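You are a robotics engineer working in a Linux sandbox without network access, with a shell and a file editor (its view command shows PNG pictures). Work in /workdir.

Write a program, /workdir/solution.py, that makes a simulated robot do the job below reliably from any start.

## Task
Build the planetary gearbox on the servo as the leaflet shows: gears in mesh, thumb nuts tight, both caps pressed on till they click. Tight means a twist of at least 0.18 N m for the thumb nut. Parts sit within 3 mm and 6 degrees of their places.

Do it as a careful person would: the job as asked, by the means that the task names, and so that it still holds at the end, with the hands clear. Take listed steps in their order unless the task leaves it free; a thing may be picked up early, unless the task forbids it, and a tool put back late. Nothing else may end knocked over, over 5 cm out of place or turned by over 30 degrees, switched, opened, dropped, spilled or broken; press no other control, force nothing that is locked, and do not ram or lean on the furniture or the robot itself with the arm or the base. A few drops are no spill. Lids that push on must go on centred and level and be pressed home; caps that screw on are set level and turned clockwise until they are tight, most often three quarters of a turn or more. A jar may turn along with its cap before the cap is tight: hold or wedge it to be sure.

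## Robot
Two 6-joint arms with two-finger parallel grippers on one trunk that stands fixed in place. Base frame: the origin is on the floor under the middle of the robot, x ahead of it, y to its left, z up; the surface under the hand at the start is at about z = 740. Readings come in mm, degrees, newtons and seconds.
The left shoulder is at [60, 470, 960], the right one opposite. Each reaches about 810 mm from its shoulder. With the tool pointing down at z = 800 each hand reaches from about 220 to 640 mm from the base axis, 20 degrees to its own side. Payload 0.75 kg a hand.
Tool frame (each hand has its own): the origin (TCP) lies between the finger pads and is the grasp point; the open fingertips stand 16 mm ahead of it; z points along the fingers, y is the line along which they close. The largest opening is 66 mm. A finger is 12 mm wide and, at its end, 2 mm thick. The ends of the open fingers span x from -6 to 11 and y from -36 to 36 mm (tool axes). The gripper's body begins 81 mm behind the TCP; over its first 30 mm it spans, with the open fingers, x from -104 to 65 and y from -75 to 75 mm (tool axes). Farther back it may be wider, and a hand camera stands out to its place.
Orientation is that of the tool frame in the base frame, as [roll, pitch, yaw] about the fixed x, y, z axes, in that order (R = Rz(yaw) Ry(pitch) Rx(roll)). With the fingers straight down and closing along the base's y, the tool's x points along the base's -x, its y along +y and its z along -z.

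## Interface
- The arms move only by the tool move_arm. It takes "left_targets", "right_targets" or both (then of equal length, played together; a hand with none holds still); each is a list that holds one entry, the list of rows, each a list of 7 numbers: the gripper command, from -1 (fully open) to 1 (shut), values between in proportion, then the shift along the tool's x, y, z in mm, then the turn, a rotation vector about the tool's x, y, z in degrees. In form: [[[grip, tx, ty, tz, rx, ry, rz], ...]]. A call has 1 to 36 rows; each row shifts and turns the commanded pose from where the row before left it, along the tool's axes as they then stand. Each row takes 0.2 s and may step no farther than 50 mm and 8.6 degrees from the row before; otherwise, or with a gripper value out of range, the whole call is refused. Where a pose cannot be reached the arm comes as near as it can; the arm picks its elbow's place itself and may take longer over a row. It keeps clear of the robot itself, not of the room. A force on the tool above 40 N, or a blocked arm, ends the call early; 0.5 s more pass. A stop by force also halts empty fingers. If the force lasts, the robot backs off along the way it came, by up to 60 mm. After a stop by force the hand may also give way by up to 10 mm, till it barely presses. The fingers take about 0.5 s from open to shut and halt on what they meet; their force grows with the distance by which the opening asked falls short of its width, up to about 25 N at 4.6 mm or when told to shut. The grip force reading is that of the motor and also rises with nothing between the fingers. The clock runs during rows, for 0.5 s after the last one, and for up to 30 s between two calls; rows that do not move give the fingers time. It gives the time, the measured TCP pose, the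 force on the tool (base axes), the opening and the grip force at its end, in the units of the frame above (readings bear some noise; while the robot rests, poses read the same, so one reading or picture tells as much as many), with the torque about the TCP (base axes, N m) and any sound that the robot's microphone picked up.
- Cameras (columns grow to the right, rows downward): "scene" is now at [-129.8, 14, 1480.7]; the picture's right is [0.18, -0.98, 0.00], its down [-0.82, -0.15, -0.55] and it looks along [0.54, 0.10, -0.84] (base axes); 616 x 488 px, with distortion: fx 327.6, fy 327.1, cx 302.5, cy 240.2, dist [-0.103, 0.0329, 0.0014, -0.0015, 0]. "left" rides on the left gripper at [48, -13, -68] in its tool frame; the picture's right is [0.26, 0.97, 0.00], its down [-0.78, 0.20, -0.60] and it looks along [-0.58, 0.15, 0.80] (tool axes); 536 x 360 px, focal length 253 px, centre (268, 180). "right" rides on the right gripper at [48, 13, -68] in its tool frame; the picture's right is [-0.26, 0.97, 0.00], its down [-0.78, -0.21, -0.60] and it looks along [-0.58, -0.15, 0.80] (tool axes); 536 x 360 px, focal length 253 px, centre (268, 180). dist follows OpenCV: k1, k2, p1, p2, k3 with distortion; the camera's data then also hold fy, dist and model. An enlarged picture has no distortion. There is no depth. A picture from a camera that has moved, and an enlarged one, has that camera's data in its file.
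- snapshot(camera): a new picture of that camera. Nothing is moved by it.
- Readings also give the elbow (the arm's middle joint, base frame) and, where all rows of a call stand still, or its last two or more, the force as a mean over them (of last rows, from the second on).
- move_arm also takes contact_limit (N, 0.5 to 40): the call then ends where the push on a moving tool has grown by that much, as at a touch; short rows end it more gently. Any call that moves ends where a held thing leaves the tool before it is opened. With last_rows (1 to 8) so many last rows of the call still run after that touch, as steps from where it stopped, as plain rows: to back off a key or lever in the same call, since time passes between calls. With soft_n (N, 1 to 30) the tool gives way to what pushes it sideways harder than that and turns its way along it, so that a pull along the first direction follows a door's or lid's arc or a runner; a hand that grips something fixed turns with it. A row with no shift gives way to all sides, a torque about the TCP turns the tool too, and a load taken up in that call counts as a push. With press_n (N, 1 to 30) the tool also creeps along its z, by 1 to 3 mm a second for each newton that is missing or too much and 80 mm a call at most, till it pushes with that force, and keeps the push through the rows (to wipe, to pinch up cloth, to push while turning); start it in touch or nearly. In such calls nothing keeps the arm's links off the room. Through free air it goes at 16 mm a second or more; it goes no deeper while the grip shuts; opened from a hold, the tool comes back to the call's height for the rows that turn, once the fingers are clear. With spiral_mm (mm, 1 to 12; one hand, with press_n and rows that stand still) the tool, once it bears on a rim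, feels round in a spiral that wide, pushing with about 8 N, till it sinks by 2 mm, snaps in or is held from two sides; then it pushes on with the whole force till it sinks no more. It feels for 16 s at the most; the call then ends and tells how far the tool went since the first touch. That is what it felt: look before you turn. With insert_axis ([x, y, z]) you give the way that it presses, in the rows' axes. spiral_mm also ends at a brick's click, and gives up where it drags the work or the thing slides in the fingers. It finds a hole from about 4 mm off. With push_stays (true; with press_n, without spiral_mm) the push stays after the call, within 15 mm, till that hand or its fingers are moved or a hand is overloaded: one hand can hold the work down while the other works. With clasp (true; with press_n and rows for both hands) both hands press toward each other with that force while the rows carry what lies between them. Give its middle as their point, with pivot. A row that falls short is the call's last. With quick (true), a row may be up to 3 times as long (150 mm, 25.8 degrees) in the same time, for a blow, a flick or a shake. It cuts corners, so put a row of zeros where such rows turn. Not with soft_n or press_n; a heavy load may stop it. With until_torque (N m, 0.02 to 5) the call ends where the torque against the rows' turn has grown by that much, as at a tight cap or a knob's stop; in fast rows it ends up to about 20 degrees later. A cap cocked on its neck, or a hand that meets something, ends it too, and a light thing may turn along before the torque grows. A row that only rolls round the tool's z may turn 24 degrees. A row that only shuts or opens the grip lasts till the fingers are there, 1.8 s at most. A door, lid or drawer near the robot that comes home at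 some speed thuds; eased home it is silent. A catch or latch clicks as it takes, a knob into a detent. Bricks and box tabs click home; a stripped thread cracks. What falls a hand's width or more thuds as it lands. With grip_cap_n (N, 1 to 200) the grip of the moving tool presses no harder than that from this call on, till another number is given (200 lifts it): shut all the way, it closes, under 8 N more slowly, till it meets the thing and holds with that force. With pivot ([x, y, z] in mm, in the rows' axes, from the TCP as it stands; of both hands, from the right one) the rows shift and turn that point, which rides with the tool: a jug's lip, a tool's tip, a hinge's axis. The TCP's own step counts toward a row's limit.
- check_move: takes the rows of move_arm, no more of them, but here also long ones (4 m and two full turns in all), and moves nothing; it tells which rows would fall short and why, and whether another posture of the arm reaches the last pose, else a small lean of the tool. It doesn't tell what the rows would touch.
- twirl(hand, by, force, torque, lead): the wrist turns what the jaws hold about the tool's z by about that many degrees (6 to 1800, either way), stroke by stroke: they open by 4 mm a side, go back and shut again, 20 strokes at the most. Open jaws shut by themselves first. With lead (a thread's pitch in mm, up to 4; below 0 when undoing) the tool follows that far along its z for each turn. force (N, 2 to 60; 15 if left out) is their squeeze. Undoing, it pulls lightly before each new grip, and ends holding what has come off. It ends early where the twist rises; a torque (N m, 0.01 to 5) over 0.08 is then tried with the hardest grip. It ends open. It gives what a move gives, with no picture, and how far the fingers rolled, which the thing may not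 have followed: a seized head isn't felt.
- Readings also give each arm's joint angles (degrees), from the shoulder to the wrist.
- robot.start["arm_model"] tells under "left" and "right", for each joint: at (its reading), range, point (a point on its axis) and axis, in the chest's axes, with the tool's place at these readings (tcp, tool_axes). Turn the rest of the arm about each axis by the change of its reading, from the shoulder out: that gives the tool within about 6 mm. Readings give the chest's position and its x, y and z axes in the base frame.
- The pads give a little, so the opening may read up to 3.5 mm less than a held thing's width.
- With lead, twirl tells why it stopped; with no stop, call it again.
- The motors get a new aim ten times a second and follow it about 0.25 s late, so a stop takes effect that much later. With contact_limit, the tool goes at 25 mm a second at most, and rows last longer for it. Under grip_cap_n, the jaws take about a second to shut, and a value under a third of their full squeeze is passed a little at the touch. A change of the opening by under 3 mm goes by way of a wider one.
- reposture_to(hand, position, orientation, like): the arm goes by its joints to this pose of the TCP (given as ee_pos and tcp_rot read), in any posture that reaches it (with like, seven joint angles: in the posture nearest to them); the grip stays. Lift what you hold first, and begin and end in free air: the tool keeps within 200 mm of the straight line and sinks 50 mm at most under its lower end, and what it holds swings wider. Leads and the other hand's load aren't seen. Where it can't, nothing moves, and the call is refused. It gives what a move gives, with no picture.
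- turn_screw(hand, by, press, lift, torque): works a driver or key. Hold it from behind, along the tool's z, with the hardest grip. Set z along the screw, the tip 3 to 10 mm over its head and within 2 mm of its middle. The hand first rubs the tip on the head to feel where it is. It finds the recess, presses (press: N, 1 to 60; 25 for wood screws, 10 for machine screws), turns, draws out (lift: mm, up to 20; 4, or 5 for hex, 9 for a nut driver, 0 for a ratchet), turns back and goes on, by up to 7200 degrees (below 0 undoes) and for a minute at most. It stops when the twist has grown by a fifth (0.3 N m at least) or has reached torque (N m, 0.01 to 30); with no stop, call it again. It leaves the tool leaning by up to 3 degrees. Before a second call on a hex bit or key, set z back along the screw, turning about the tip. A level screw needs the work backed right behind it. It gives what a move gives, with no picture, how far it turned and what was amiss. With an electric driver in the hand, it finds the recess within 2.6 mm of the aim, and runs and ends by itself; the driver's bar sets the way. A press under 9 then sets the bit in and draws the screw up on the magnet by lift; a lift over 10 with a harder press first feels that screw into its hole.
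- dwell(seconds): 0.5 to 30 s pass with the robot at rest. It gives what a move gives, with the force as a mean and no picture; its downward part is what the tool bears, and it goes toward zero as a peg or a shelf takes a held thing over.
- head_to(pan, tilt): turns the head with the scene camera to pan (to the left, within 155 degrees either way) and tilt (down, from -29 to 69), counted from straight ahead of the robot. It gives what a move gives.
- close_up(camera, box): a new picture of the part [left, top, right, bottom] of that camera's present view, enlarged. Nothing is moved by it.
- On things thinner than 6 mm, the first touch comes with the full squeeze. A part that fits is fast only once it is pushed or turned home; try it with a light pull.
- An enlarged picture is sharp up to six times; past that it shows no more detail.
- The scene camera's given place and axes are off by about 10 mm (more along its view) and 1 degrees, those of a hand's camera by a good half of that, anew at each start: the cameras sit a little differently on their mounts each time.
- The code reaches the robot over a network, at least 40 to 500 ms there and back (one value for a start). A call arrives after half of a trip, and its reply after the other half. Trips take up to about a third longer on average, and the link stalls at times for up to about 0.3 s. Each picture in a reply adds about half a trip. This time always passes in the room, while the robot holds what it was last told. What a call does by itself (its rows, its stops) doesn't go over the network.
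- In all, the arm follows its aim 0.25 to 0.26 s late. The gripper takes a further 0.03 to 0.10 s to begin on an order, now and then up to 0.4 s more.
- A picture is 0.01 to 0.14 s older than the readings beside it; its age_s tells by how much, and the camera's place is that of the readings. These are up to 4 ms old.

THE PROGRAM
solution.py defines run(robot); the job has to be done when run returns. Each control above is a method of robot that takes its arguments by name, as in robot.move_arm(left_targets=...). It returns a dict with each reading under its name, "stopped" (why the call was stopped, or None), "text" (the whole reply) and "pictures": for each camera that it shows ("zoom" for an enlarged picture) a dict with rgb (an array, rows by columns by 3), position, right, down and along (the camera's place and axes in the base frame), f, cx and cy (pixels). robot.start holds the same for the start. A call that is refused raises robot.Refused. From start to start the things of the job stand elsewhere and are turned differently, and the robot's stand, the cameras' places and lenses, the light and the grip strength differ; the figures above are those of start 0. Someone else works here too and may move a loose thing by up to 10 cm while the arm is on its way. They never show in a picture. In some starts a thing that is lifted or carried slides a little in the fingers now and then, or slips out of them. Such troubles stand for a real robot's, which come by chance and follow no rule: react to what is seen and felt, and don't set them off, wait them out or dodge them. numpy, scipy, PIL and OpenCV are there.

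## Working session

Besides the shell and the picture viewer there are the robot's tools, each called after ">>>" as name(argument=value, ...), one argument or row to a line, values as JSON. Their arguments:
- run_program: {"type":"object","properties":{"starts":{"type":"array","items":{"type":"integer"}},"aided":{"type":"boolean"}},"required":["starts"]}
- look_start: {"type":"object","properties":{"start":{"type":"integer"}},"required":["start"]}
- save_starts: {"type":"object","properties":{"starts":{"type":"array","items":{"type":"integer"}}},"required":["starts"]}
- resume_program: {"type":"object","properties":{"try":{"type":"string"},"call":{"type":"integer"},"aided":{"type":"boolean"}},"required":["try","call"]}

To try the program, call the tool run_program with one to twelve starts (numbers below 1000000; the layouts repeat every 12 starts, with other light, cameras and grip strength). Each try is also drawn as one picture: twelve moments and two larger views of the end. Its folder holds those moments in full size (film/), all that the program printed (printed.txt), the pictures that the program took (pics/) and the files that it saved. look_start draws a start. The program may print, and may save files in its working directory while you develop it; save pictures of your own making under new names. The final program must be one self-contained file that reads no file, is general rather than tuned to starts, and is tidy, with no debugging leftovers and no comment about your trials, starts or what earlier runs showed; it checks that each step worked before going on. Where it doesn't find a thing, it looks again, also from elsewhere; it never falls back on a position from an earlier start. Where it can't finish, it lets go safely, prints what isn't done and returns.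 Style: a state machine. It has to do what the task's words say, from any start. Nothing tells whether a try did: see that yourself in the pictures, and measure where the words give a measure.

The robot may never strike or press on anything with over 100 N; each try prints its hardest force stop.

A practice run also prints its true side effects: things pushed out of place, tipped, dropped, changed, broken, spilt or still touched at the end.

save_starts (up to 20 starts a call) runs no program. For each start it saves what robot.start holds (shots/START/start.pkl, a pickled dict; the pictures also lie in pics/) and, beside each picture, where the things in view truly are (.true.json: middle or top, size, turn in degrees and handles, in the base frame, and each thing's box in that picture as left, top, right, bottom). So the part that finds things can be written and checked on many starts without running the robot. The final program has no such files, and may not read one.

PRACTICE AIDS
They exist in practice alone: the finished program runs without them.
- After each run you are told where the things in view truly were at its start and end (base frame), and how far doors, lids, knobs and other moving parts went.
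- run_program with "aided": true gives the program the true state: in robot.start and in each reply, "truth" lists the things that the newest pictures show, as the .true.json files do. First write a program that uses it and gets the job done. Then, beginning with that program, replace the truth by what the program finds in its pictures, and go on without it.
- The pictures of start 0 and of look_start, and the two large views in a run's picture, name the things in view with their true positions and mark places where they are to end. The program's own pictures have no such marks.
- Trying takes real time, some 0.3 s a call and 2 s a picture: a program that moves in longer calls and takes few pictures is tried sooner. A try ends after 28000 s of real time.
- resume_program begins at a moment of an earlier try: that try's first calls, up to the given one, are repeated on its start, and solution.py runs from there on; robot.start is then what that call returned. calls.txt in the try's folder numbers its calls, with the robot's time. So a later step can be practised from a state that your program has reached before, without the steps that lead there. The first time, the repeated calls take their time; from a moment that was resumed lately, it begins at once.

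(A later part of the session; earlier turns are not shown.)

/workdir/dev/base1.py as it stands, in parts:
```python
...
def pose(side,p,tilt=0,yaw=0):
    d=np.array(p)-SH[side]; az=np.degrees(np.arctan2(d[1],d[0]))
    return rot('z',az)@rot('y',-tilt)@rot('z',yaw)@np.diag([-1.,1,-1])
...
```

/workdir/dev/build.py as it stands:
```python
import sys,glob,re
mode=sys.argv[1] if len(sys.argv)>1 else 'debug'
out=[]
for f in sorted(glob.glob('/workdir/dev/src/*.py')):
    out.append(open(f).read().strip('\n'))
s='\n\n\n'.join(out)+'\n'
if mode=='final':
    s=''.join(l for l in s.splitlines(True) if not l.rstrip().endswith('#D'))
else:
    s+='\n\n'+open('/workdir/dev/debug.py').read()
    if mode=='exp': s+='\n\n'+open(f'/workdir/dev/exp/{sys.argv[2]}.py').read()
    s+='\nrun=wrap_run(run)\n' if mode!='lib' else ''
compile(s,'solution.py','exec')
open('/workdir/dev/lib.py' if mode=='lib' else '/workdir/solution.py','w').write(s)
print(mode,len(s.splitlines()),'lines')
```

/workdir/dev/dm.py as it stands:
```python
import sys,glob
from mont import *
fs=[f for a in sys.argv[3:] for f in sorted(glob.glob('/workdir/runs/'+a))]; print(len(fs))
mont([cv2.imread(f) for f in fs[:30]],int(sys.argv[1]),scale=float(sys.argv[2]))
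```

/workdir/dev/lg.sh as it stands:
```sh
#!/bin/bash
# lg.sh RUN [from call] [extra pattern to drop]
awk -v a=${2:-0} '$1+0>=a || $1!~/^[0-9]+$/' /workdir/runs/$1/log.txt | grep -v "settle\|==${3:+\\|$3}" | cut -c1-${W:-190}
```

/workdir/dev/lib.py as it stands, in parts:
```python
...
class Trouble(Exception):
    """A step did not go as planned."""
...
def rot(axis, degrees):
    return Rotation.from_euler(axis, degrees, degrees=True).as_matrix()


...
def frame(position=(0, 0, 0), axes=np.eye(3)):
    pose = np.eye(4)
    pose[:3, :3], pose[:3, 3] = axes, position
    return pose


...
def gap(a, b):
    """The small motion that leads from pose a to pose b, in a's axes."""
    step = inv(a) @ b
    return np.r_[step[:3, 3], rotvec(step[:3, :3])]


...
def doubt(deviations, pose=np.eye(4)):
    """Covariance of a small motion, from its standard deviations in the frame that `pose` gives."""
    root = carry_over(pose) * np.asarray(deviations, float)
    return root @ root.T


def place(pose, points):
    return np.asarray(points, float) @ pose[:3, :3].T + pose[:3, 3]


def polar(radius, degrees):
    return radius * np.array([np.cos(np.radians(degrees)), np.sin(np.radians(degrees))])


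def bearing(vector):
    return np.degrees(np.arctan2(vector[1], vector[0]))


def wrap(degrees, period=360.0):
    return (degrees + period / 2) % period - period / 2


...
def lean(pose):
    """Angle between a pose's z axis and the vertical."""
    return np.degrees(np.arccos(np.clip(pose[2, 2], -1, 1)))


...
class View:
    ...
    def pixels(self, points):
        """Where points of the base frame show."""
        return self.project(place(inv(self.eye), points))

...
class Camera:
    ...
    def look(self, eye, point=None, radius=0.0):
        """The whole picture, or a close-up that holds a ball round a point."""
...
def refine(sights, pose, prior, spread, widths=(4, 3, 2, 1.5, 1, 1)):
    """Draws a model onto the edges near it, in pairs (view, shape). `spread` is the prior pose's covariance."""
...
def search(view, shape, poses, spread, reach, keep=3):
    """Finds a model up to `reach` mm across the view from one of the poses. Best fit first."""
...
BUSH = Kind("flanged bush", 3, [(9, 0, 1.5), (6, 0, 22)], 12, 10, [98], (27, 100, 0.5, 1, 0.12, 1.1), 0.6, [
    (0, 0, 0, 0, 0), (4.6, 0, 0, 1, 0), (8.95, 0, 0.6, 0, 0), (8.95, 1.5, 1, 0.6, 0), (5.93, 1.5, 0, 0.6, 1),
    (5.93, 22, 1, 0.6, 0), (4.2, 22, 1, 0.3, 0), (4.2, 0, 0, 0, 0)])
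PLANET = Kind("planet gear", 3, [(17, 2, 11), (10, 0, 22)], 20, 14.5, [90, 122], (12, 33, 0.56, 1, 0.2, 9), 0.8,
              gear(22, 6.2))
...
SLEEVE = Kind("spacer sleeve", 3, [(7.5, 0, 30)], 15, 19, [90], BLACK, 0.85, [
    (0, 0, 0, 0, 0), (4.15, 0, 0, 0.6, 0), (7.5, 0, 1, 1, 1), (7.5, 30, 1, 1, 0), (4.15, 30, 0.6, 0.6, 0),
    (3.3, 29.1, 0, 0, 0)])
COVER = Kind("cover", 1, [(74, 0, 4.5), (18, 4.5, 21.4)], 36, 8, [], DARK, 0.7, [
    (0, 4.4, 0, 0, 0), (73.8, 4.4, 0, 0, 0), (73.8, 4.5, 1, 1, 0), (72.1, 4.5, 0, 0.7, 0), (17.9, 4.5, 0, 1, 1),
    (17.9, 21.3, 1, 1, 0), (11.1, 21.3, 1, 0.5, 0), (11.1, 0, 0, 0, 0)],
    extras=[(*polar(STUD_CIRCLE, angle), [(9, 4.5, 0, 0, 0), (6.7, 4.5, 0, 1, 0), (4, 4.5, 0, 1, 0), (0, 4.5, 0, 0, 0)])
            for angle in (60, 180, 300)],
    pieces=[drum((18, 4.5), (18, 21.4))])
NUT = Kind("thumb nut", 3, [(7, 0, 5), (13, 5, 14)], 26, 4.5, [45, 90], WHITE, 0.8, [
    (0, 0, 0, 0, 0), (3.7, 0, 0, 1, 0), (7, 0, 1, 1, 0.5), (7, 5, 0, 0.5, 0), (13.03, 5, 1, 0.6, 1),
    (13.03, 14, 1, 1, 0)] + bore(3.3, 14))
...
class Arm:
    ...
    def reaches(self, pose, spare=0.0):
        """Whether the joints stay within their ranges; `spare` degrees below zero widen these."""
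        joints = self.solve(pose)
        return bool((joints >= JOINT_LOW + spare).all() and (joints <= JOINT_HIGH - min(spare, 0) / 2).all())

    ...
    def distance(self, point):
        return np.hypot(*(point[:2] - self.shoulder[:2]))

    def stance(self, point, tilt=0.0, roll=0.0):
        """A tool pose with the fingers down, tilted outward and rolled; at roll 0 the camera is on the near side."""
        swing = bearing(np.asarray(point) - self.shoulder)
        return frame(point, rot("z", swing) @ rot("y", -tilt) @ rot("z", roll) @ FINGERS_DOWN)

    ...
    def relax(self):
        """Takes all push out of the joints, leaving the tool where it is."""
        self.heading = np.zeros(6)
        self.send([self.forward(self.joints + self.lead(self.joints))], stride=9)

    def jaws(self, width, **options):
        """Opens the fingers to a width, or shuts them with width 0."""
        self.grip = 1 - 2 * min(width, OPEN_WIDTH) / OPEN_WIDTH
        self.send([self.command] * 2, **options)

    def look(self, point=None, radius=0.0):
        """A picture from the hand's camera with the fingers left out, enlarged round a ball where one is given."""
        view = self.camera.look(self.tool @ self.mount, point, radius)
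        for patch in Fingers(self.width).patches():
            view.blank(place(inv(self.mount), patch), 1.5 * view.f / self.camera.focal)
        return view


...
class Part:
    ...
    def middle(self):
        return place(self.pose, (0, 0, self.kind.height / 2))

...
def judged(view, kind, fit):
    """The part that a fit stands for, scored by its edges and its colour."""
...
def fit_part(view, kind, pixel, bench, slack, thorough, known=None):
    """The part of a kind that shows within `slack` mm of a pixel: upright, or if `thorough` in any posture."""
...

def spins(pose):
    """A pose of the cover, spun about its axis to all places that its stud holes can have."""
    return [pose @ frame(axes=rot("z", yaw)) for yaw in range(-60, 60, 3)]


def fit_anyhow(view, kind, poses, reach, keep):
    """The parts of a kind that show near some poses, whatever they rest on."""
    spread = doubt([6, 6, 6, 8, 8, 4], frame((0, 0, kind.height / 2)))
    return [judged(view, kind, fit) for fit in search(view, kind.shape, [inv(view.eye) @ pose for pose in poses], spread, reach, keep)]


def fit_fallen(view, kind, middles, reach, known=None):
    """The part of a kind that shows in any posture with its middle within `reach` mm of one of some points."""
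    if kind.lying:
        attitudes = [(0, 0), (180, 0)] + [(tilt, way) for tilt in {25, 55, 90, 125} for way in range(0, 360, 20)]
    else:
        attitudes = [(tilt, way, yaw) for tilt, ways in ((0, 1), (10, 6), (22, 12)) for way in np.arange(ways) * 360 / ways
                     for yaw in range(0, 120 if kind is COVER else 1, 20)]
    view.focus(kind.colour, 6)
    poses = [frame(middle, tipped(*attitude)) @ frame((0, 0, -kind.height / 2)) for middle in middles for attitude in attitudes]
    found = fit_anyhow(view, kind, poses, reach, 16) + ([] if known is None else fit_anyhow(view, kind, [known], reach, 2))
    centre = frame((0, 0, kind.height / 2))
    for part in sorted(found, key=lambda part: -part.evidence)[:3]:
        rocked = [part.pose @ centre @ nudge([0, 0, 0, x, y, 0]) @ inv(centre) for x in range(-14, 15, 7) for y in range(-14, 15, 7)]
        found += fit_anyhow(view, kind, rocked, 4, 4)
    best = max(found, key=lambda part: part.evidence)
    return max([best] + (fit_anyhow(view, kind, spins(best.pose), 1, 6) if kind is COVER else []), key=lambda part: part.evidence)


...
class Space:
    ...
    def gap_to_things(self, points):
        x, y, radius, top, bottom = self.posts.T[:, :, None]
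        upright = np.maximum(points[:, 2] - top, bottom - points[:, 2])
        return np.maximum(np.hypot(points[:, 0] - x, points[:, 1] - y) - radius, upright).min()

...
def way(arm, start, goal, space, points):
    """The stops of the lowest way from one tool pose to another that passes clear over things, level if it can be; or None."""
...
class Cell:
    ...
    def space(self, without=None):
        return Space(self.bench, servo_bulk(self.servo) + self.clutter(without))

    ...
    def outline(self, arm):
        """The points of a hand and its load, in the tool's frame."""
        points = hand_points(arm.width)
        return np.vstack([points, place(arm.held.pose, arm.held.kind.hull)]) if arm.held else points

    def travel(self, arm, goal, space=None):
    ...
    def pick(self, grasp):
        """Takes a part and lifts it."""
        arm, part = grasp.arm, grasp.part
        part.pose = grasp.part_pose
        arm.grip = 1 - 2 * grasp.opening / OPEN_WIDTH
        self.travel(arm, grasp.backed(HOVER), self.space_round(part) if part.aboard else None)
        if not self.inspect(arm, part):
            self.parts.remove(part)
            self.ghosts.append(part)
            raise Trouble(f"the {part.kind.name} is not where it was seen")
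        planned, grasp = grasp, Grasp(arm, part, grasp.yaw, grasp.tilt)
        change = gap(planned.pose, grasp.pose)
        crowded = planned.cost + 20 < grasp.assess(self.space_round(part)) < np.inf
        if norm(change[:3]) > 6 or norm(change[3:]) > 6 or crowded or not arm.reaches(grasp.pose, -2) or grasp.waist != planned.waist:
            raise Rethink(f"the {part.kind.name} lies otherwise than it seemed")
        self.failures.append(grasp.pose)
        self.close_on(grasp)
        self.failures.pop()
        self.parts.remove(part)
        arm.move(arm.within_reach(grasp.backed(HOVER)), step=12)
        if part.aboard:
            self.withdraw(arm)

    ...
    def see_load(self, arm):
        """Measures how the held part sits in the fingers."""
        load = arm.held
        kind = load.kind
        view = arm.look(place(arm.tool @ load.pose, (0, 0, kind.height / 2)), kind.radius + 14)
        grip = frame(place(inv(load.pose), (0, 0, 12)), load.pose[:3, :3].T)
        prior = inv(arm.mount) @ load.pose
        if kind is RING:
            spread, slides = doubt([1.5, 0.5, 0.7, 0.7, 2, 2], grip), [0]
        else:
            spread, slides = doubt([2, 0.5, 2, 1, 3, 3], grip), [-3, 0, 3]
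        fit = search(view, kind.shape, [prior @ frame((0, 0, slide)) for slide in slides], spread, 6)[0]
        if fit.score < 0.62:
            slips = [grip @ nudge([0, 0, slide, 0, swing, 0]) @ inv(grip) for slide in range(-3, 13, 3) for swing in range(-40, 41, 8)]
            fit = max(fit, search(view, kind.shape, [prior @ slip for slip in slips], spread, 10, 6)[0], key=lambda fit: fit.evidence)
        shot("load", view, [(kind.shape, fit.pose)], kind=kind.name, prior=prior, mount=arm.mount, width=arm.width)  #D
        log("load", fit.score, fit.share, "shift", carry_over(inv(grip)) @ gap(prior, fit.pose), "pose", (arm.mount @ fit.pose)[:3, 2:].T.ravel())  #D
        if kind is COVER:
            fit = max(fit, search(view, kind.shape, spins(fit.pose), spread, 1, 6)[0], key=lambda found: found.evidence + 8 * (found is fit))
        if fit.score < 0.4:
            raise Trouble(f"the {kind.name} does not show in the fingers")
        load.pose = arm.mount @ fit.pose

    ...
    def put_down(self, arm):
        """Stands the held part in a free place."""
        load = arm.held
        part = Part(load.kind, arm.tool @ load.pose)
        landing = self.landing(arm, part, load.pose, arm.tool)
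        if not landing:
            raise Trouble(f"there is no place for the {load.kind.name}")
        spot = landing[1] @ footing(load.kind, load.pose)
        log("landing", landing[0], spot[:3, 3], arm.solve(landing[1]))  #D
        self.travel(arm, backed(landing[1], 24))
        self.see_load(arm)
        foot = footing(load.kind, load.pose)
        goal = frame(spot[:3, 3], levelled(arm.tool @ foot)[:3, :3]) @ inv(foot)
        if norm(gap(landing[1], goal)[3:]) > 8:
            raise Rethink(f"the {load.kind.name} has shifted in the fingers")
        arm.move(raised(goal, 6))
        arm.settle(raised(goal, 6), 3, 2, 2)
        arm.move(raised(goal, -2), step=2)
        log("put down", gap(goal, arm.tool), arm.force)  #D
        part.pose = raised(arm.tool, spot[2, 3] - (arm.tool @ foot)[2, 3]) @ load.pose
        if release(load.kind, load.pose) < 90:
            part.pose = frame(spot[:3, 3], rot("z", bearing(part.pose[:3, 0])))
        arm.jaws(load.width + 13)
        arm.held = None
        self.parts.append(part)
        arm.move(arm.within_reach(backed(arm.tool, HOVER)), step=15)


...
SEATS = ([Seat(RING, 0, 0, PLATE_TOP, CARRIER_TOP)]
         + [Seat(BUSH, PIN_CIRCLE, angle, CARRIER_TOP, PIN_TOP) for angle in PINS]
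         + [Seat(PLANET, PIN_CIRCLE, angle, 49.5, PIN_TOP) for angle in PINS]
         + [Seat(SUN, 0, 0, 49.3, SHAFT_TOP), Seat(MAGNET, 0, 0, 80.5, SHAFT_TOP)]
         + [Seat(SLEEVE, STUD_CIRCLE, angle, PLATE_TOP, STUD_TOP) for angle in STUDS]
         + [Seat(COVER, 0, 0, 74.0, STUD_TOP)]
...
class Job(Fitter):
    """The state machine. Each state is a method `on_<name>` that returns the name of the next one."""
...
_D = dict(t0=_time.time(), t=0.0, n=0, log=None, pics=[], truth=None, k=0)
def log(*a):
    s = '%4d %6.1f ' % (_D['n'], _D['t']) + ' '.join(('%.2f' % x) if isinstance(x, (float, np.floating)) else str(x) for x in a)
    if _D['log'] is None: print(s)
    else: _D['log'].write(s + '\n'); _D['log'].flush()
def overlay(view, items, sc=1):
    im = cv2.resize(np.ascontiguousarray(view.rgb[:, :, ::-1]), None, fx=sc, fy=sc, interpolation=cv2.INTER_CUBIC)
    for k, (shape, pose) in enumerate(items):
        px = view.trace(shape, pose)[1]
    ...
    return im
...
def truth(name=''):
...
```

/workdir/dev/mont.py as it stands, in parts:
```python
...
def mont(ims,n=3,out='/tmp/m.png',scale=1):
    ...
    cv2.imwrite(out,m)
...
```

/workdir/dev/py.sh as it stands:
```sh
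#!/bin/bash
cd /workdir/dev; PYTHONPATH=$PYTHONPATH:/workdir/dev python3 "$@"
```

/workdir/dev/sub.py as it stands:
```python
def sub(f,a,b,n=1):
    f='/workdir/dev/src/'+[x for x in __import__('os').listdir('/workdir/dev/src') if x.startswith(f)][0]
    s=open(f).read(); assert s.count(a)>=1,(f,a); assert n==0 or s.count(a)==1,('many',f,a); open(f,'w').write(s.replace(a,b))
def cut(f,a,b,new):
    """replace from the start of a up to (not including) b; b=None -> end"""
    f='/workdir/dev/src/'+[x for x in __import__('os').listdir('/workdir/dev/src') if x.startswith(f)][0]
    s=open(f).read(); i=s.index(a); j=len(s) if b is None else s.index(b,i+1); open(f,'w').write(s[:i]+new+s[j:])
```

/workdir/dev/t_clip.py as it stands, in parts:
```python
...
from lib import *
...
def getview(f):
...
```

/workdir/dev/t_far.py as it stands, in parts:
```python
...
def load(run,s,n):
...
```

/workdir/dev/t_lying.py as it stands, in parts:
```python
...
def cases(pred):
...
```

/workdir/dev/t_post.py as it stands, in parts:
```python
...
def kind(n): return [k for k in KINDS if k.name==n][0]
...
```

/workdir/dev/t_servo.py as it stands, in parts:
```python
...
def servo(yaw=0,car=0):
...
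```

```bash
cd /workdir/dev; cat > /tmp/t.py <<'EOF'
from t_lying import *
ims=[]
for name,c,v,d,k,t,mid in cases(lambda k,t,d:k is NUT and t and t[2]==90):
    p=fit_part(v,k,v.pixels(mid[None])[0],c.bench,20,True,d['known']); print(name,p.pose[:3,2].round(2),p.middle.round(1),t,'%.0f'%p.evidence)
    ims.append(overlay(v,[(k.shape,inv(v.eye)@p.pose)]))
c=load('029',123,max(x for x in (int(os.path.basename(f)[:-4]) for f in glob.glob('/workdir/runs/029_start123/ck/*.pkl')) if x<779))
v,d=getview('/workdir/runs/029_start123/dbg/0779_part.pkl'); v.grey=c.left.camera.grey
p=fit_fallen(v,COVER,[place(d['prior'],(0,0,10.7))],12,d['known']); print(p.score,lean(p.pose),bearing(p.pose[:3,0])); ims.append(overlay(v,[(COVER.shape,inv(v.eye)@p.pose)]))
for f in ['/workdir/runs/029_start123/dbg/0787_load.pkl']+sorted(glob.glob('/workdir/runs/02[89]_start*/dbg/*_load.pkl')):
    d=pickle.load(open(f,'rb'))
    if d.get('kind')!='cover': continue
    v,d=getview(f); P=d['poses'][0]; sp=doubt([2,.5,2,1,3,3],frame((0,0,12)))
    a=refine([(v,COVER.shape)],P,P,sp); b=search(v,COVER.shape,spins(a.pose),sp,1,6)[0]
    print(f[14:],'%.0f %.0f spin %.1f'%(a.evidence,b.evidence,wrap(gap(a.pose,b.pose)[5],120)),end=' | ')
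    if len(ims)<6: ims.append(overlay(v,[(COVER.shape,b.pose)]))
mont(ims,3,scale=.75)
EOF
./py.sh /tmp/t.py
```

```text
029_start117/dbg/0878 [-0.16  0.99  0.  ] [301.6 129.3 752.2] ('thumb nut', [300.0, 128.0, 753.0], 90, -171.0) 62
029_start120/dbg/1255 [ 0.01 -1.   -0.  ] [591.6 326.7 759.8] ('thumb nut', [593.0, 320.0, 762.0], 90, 0.0) 132
029_start120/dbg/1381 [-0.   -1.   -0.03] [590.3 326.8 759.1] ('thumb nut', [593.0, 320.0, 762.0], 90, 0.0) 98
029_start120/dbg/1384 [ 0.01 -1.   -0.04] [589.2 326.8 759.2] ('thumb nut', [593.0, 320.0, 762.0], 90, 0.0) 162
0.900418214264274 15.051730476184217 -8.624982151609544
029_start123/dbg/0787_load.pkl 186 155 spin -53.1 | 028_start140/dbg/0443_load.pkl 203 203 spin -0.0 | 028_start140/dbg/0459_load.pkl 226 226 spin -0.0 | 028_start141/dbg/0531_load.pkl 226 226 spin 0.0 | 028_start141/dbg/0549_load.pkl 202 203 spin -0.0 | 028_start142/dbg/0543_load.pkl 227 227 spin 0.0 | 028_start142/dbg/0561_load.pkl 185 185 spin 0.0 | 028_start143/dbg/0465_load.pkl 183 180 spin -20.2 | 028_start143/dbg/0481_load.pkl 162 133 spin 47.1 | 028_start143/dbg/0504_load.pkl 162 135 spin 47.2 | 028_start143/dbg/0527_load.pkl 162 147 spin 60.0 | 028_start143/dbg/0541_load.pkl 158 131 spin -18.9 | 028_start143/dbg/0564_load.pkl 156 135 spin -16.4 | 028_start143/dbg/0586_load.pkl 154 129 spin -17.6 | 028_start143/dbg/0608_load.pkl 159 140 spin -17.8 | 028_start143/dbg/0623_load.pkl 173 173 spin 0.0 | 028_start144/dbg/0432_load.pkl 175 175 spin -0.0 | 028_start144/dbg/0450_load.pkl 218 219 spin -0.0 | 028_start145/dbg/0482_load.pkl 193 193 spin -0.0 | 028_start145/dbg/0499_load.pkl 235 235 spin -0.0 | 028_start146/dbg/0507_load.pkl 258 258 spin 0.0 | 028_start146/dbg/0531_load.pkl 195 196 spin -0.0 | 028_start148/dbg/0521_load.pkl 217 217 spin 0.0 | 028_start148/dbg/0538_load.pkl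 288 288 spin 0.0 | 028_start149/dbg/0563_load.pkl 250 249 spin 0.1 | 028_start149/dbg/0580_load.pkl 175 175 spin 0.0 | 028_start150/dbg/0479_load.pkl 239 239 spin -0.0 | 028_start150/dbg/0495_load.pkl 297 298 spin -0.0 | 028_start151/dbg/0508_load.pkl 262 262 spin 0.0 | 028_start151/dbg/0525_load.pkl 222 222 spin -0.0 | 029_start117/dbg/0678_load.pkl 262 262 spin 0.0 | 029_start117/dbg/0695_load.pkl 265 265 spin -0.0 | 029_start120/dbg/1081_load.pkl 206 206 spin 0.0 | 029_start120/dbg/1099_load.pkl 280 280 spin 0.0 | 029_start122/dbg/0752_load.pkl 210 210 spin -0.0 | 029_start122/dbg/0773_load.pkl 232 233 spin -0.0 | 029_start123/dbg/0725_load.pkl 274 275 spin -0.0 | 029_start123/dbg/0787_load.pkl 186 155 spin -53.1 | 029_start123/dbg/0809_load.pkl 181 151 spin -53.4 | 029_start123/dbg/0831_load.pkl 179 158 spin -50.1 | 029_start126/dbg/0754_load.pkl 282 283 spin -0.0 | 029_start128/dbg/0768_load.pkl 256 256 spin 0.0 | 029_start128/dbg/0811_load.pkl 227 227 spin -0.0 | 
```

View /tmp/m.png

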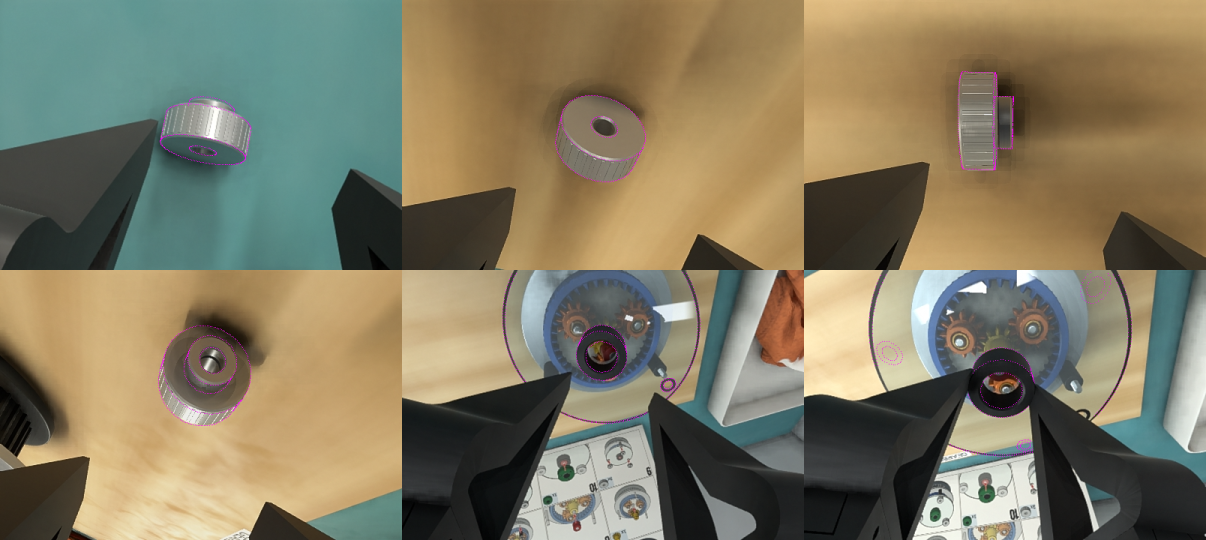

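```bash
cd /workdir/dev; cat > /tmp/e.py <<'EOF'
from sub import *
cut('60','def spins(pose):','def fit_anyhow(','''def respun(view, pose):
    """The cover's fit near a pose, with the spin about its axis at which its stud holes show best."""
    poses = [pose @ frame(axes=rot("z", yaw)) for yaw in range(0, 120, 3)]
    fits = [refine([(view, COVER.shape)], spun, spun, doubt([1, 1, 1, 1, 1, 3]), (3, 1.5, 1, 1)) for spun in poses]
    return max(fits, key=lambda fit: fit.evidence + 8 * (fit is fits[0]))


''')
sub('60','''    return max([best] + (fit_anyhow(view, kind, spins(best.pose), 1, 6) if kind is COVER else []), key=lambda part: part.evidence)
''','''    return judged(view, kind, respun(view, inv(view.eye) @ best.pose)) if kind is COVER else best
''')
sub('80','''            fit = max(fit, search(view, kind.shape, spins(fit.pose), spread, 1, 6)[0], key=lambda found: found.evidence + 8 * (found is fit))
''','''            fit = respun(view, fit.pose)
''')
EOF
./py.sh /tmp/e.py; python3 build.py lib; cat > /tmp/t.py <<'EOF'
from t_lying import *
c=load('029',123,max(x for x in (int(os.path.basename(f)[:-4]) for f in glob.glob('/workdir/runs/029_start123/ck/*.pkl')) if x<779))
v,d=getview('/workdir/runs/029_start123/dbg/0779_part.pkl'); v.grey=c.left.camera.grey
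p=fit_fallen(v,COVER,[place(d['prior'],(0,0,10.7))],12,d['known']); print(p.score,lean(p.pose),bearing(p.pose[:3,0]))
for f in sorted(glob.glob('/workdir/runs/02[89]_start*/dbg/*_load.pkl')):
    d=pickle.load(open(f,'rb'))
    if d.get('kind')!='cover': continue
    v,d=getview(f); P=d['poses'][0]; t0=time.time()
    b=respun(v,P); g=gap(P,b.pose); g2=(inv(P)@b.pose)
    print(f[23:35].replace('/dbg',''),'%.2f spin %.1f d %.1f'%(b.score,wrap(bearing(g2[:3,0]),120),norm(g[:3])),end=' | ')
print(time.time()-t0)
EOF
./py.sh /tmp/t.py
```

```text
lib 2334 lines
0.9011543879506118 15.04706796000598 113.11962493169698
140/0443 0.76 spin -0.0 d 0.0 | 140/0459 0.76 spin -0.0 d 0.0 | 141/0531 0.81 spin 0.0 d 0.0 | 141/0549 0.84 spin 0.0 d 0.0 | 142/0543 0.87 spin 0.0 d 0.0 | 142/0561 0.82 spin 0.0 d 0.0 | 143/0465 0.86 spin -0.0 d 0.0 | 143/0481 0.82 spin 0.0 d 0.0 | 143/0504 0.82 spin 0.0 d 0.0 | 143/0527 0.82 spin 0.0 d 0.0 | 143/0541 0.81 spin 0.0 d 0.1 | 143/0564 0.80 spin 0.0 d 0.0 | 143/0586 0.80 spin 0.0 d 0.0 | 143/0608 0.82 spin 0.0 d 0.0 | 143/0623 0.81 spin 0.0 d 0.0 | 144/0432 0.74 spin 0.0 d 0.0 | 144/0450 0.88 spin 0.0 d 0.0 | 145/0482 0.80 spin -0.0 d 0.0 | 145/0499 0.87 spin 0.0 d 0.0 | 146/0507 0.87 spin 0.0 d 0.0 | 146/0531 0.86 spin -0.0 d 0.0 | 148/0521 0.74 spin 0.0 d 0.0 | 148/0538 0.88 spin 0.0 d 0.0 | 149/0563 0.89 spin 0.0 d 0.0 | 149/0580 0.81 spin -0.0 d 0.0 | 150/0479 0.86 spin 0.0 d 0.0 | 150/0495 0.89 spin -0.0 d 0.0 | 151/0508 0.85 spin -0.0 d 0.0 | 151/0525 0.85 spin -0.0 d 0.0 | 117/0678 0.82 spin -0.0 d 0.0 | 117/0695 0.85 spin -0.0 d 0.0 | 120/1081 0.81 spin 0.0 d 0.0 | 120/1099 0.90 spin 0.0 d 0.0 | 122/0752 0.83 spin 0.0 d 0.0 | 122/0773 0.88 spin 0.0 d 0.0 | 123/0725 0.84 spin 0.0 d 0.0 | 123/0787 0.85 spin -9.4 d 0.0 | 123/0809 0.83 spin -9.3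 d 0.0 | 123/0831 0.84 spin -9.2 d 0.0 | 126/0754 0.88 spin -0.0 d 0.0 | 128/0768 0.89 spin 0.0 d 0.0 | 128/0811 0.87 spin 0.0 d 0.0 | 0.5628232955932617
```

```bash
cd /workdir/dev; sed -n 30,75p debug.py; cat resume.txt; grep -h "passed its limit" -B4 /workdir/runs/029_start123/log.txt | cut -c1-170; W=170 ./lg.sh 029_start128 1070 "board\|track" | sed 's/\[(.*//' | head -12;  W=170 ./lg.sh 029_start126 995 "board\|track" | sed 's/\[(.*//' | head -9
```

```text
                log('REFUSED', name, e); _D['n'] -= 1; raise
            _D['t'] = r.get('time_s', _D['t'])
            if r.get('truth'): _D['truth'] = r['truth']
            odd = [l for l in r['text'].replace(' | ', '\n').splitlines() if 'stops so far' not in l and not l.startswith(('stops so far', 'time_s', 'left_', 'right_', 'chest', 'head pan', 'left joints', 'right joints', 'taken')) and 'it has an f' not in l]
            if odd: log('  >>', name, ' | '.join(odd))
            s._f.write('%d %s %s\n%s\n' % (_D['n'], name, {a: (np.round(b, 2).tolist() if 'targets' in a else b) for a, b in k.items()}, r['text'])); s._f.flush()
            return r
        return call
class _P(_pickle.Pickler):
    def persistent_id(s, o):
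        if isinstance(o, _Spy): return '_robot'
        if isinstance(o, Seat): return SEATS.index(o)
        if isinstance(o, (type, Kind)):
            for k, v in globals().items():
                if v is o and (isinstance(o, Kind) or o.__module__ == Kind.__module__): return k
class _U(_pickle.Unpickler):
    def persistent_load(s, k): return SEATS[k] if isinstance(k, int) else _D.get('robot') if k == '_robot' else globals().get(k, Job)
def checkpoint(job, tag):
    if _D['log'] is None: return
    _os.makedirs('ck', exist_ok=True); log('==', tag)
    if _os.path.exists('ck/%d.pkl' % _D['n']): return
    _P(open('ck/%d.pkl' % _D['n'], 'wb')).dump((job, tag, _D['n']))
def restore(robot=None, path=None):
    _D['robot'] = robot
    job, tag, _D['n'] = _U(open(path or open('/workdir/dev/resume.txt').read().strip(), 'rb')).load()
    return job, tag
def truth(name=''):
    return [(t['name'][:9], t['centre'], t['tilt'], t['yaw']) for t in _D['truth'] or [] if name in t['name']]
def wrap_run(inner):
    def outer(robot):
        _D['log'] = open('log.txt', 'w'); t0 = _time.time(); c0 = _time.process_time()
        try: inner(_Spy(robot))
        except (Exception, _Guard):
            log(_tb.format_exc()); print(_tb.format_exc()[-700:])
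        log('real %.0f s, cpu %.0f s' % (_time.time() - t0, _time.process_time() - c0))
    return outer
/workdir/runs/016_start0/ck/490.pkl
1189 2173.3 landing 5.90 [362.   456.   736.04] [  4.3   20.09 131.46  -4.26  28.8   10.4 ]
1192 2181.4 load 0.75 0.65 shift [-0.05 -0.   -2.81  0.1  -0.14  0.  ] pose [-0.    0.   -1.   -1.07  0.16 17.41]
1193 2183.2    settle [1.45 0.06 1.09] 0.28 [-0.03  0.11  0.21  0.16 -0.18 -0.4 ] [-1  1  1 -1 -1  1]
1194 2185.2 put down [-1.57 -0.02 -1.14  0.16 -0.28 -0.09] [-2.3 -0.5 13.4]
1195 2186.1   >> move_arm stopped in row 1 (left hand): the force on the tool passed its limit at 40 N (the readings are from after the stop); the commanded pose is now t
1070 2201.9 servo 0.44 0.69 shift [-0.76  0.4   0.56 -0.58  0.11 -0.01]
1071 2201.9 seated encoder cap 0.77 219.24 0.97 [-0.24 -1.29 -2.59] 2.08
1071 2201.9 
1075 2214.3   >> move_arm heard: snap
1079 2219.4 servo 0.48 0.62 shift [ 0.65 -0.38  0.32 -0.63  0.28  0.13]
1080 2219.4 seated encoder cap 0.33 13.23 0.90 [-0.81 -0.72 -0.91] 0.48
1080 2219.4 
1080 2219.4 TROUBLE the encoder cap is not on its post
1094 2234.0 survey
1097 2246.0 servo 0.45 0.69 shift [-0.2  -0.85 -0.1   0.06  0.09  0.27]
1098 2246.0 hunt 0.81 175.77 [525.95 141.45 840.65] 5.76 []
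1101 2265.1 servo 0.49 0.68 shift [-0.14  0.9   0.32  0.88 -0.07  0.07]
 998 1830.8 survey encoder[362. -27. 745.] 0.66;
 998 1830.8 grasp left encoder cap [361.99 -26.78 744.5 ] -58.70 0 0.11 line_up
1001 1841.0 inspect encoder cap 0.72 moved [-1.28 -0.6   0.88] lean 178.72 z 8.77
1009 1854.1 gripped 42.60 33.00 [0.9  0.63 1.09 0.21 0.17 0.1 ]
1011 1857.5 TROUBLE there is no clear way for the hand
1024 1867.7 survey
1024 1867.7 landing 23.52 [338.   348.   736.12] [ 44.51  37.19 110.27 -31.23  69.28 154.56]
1027 1879.0 load 0.63 0.81 shift [-0.27  0.13 -0.36 -0.74 -1.02  0.03] pose [-0.02  0.02  1.    0.42  0.05  5.56]
1029 1882.9 put down [ 1.03 -1.86 -1.41  0.24  0.53 -0.41] [-3.8  1.2  8.5]
```

```bash
cd /workdir/dev; grep -A12 "^119[45] move_arm" /workdir/runs/029_start123/replies.txt | grep -v "^right\|^chest\|^head" | cut -c1-330 | head -24; python3 dm.py 2 0.9 '029_start123/dbg/1192_load.jpg'
```

```text
1194 move_arm {'left_targets': [[[1.0, -1.11, -0.2, 0.72, 0.02, -0.1, 0.18], [1.0, 0.05, -0.54, 1.73, 0.13, 0.01, -0.12], [1.0, 0.59, -0.08, 1.92, 0.01, 0.07, 0.09], [1.0, 0.03, -0.23, 1.74, 0.05, 0.0, 0.04], [1.0, 0.55, -0.08, 1.91, 0.02, 0.06, 0.09], [1.0, 0.0, -0.0, -0.0, -0.0, -0.0, -0.0]]]}
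time_s: 2185.2
left_ee_pos: [362.1, 454.8, 756.3]
left_tcp_rot: [178.0, 0.1, -177.8]
left_wrist_force: [-2.3, -0.5, 13.4]
left_moment: [0.08, 0.1, 0.03]
left_width: 24.2
left_grasp_force: 32.9
left_joint angles: [4.2, 20.6, 0.0, 131.2, -4.2, 28.4, 10.1]
left_elbow: [217.9, 457.9, 1219.0]
--
1195 move_arm {'left_targets': [[[-0.15, 0.0, 0.0, 0.0, -0.0, -0.0, -0.0], [-0.15, 0.0, 0.0, 0.0, -0.0, -0.0, -0.0]]]}
time_s: 2186.1
left_ee_pos: [362.0, 456.0, 755.8]
left_tcp_rot: [178.1, 0.0, -177.4]
left_wrist_force: [0.0, 0.2, 2.4]
left_mean force: [-2.01, -0.1, 15.2]
left_moment: [0.03, -0.02, 0.0]
left_width: 29.9
left_grasp_force: 0.1
left_joint angles: [3.9, 20.6, 0.0, 131.2, -4.0, 28.5, 10.1]
left_elbow: [219.8, 463.0, 1219.5]
1
```

View /tmp/m.png

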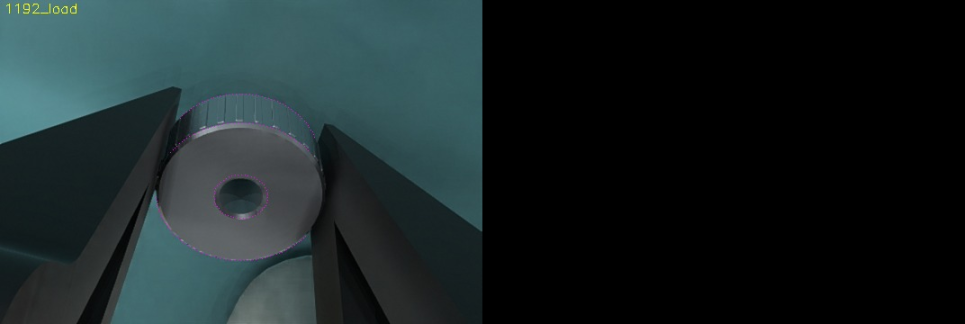

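```bash
cd /workdir/dev; cat > /tmp/e.py <<'EOF'
from sub import *
sub('80','''        arm.jaws(load.width + 13)
''','''        if arm.force[2] > 10:
            arm.relax()
        arm.jaws(load.width + 13)
''')
sub('80','''        if norm(change[:3]) > 6 or norm(change[3:]) > 6 or crowded or not arm.reaches(grasp.pose, -2) or grasp.waist != planned.waist:
''','''        turned = planned.part_pose[:3, 2] @ part.pose[:3, 2] < 0.9 or grasp.waist != planned.waist
        if norm(change[:3]) > 6 or norm(change[3:]) > 6 or turned or crowded or not arm.reaches(grasp.pose, -2):
''')
EOF
./py.sh /tmp/e.py
cat > exp/behind.py <<'EOF'
# test harness: leaves the one part of a kind where the scene camera cannot see it
_start = int(_os.getcwd().split('start')[-1]); _D['max'] = 420
_kind, _where = {120: (SLEEVE, (-20, 98)), 121: (SLEEVE, (15, 96)), 122: (NUT, (0, 102)), 124: (BUSH, (-10, 98)), 125: (PLANET, (185, 140, 0)), 127: (SLEEVE, (188, -20, 0))}[_start]
_survey = Job.on_survey
def _first(self):
    state = _survey(self)
    if len(self.todo) > 1:
        self.todo = [next(s for s in SEATS if s.kind is _kind)]
        own = sorted((p for p in self.parts if p.kind is _kind and p.score > .5), key=lambda p: self.left.distance(p.middle))
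        self.ghosts += own[1:] * 5; _kind.count = 1
        for p in own[1:]: self.parts.remove(p)
    return state
Job.on_survey = _first
_line = Job.on_line_up; _done = []
def _hide(self):
    if _done: return _line(self)
    _done.append(1); arm = self.left
    spot = np.r_[_where[:2], self.bench.table] if len(_where) == 3 else self.servo[:3, 3] + np.r_[polar(_where[1], bearing(self.servo[:3, 3] - self.eye[:3, 3]) + _where[0]), 0]
    for up in (50, 65, 80, 100, 130):
        opts = [arm.stance(spot + (0, 0, up), t, r) for t in (12, 24, 0) for r in (0, 30, -30, 60, -60, 120)]
        opts = [p for p in opts if arm.reaches(p) and self.space().gap_to_things(place(p, self.outline(arm))) > 5 and way(arm, arm.tool, p, self.space(), self.outline(arm))]
        if opts: break
    self.travel(arm, opts[0]); arm.jaws(arm.width + 10); arm.look()
    log('INJECT', spot, up, truth('servo'), truth(_kind.name))
    raise Trouble('test drop')
Job.on_line_up = _hide
EOF
python3 build.py exp behind
```

```text
exp 2367 lines
```

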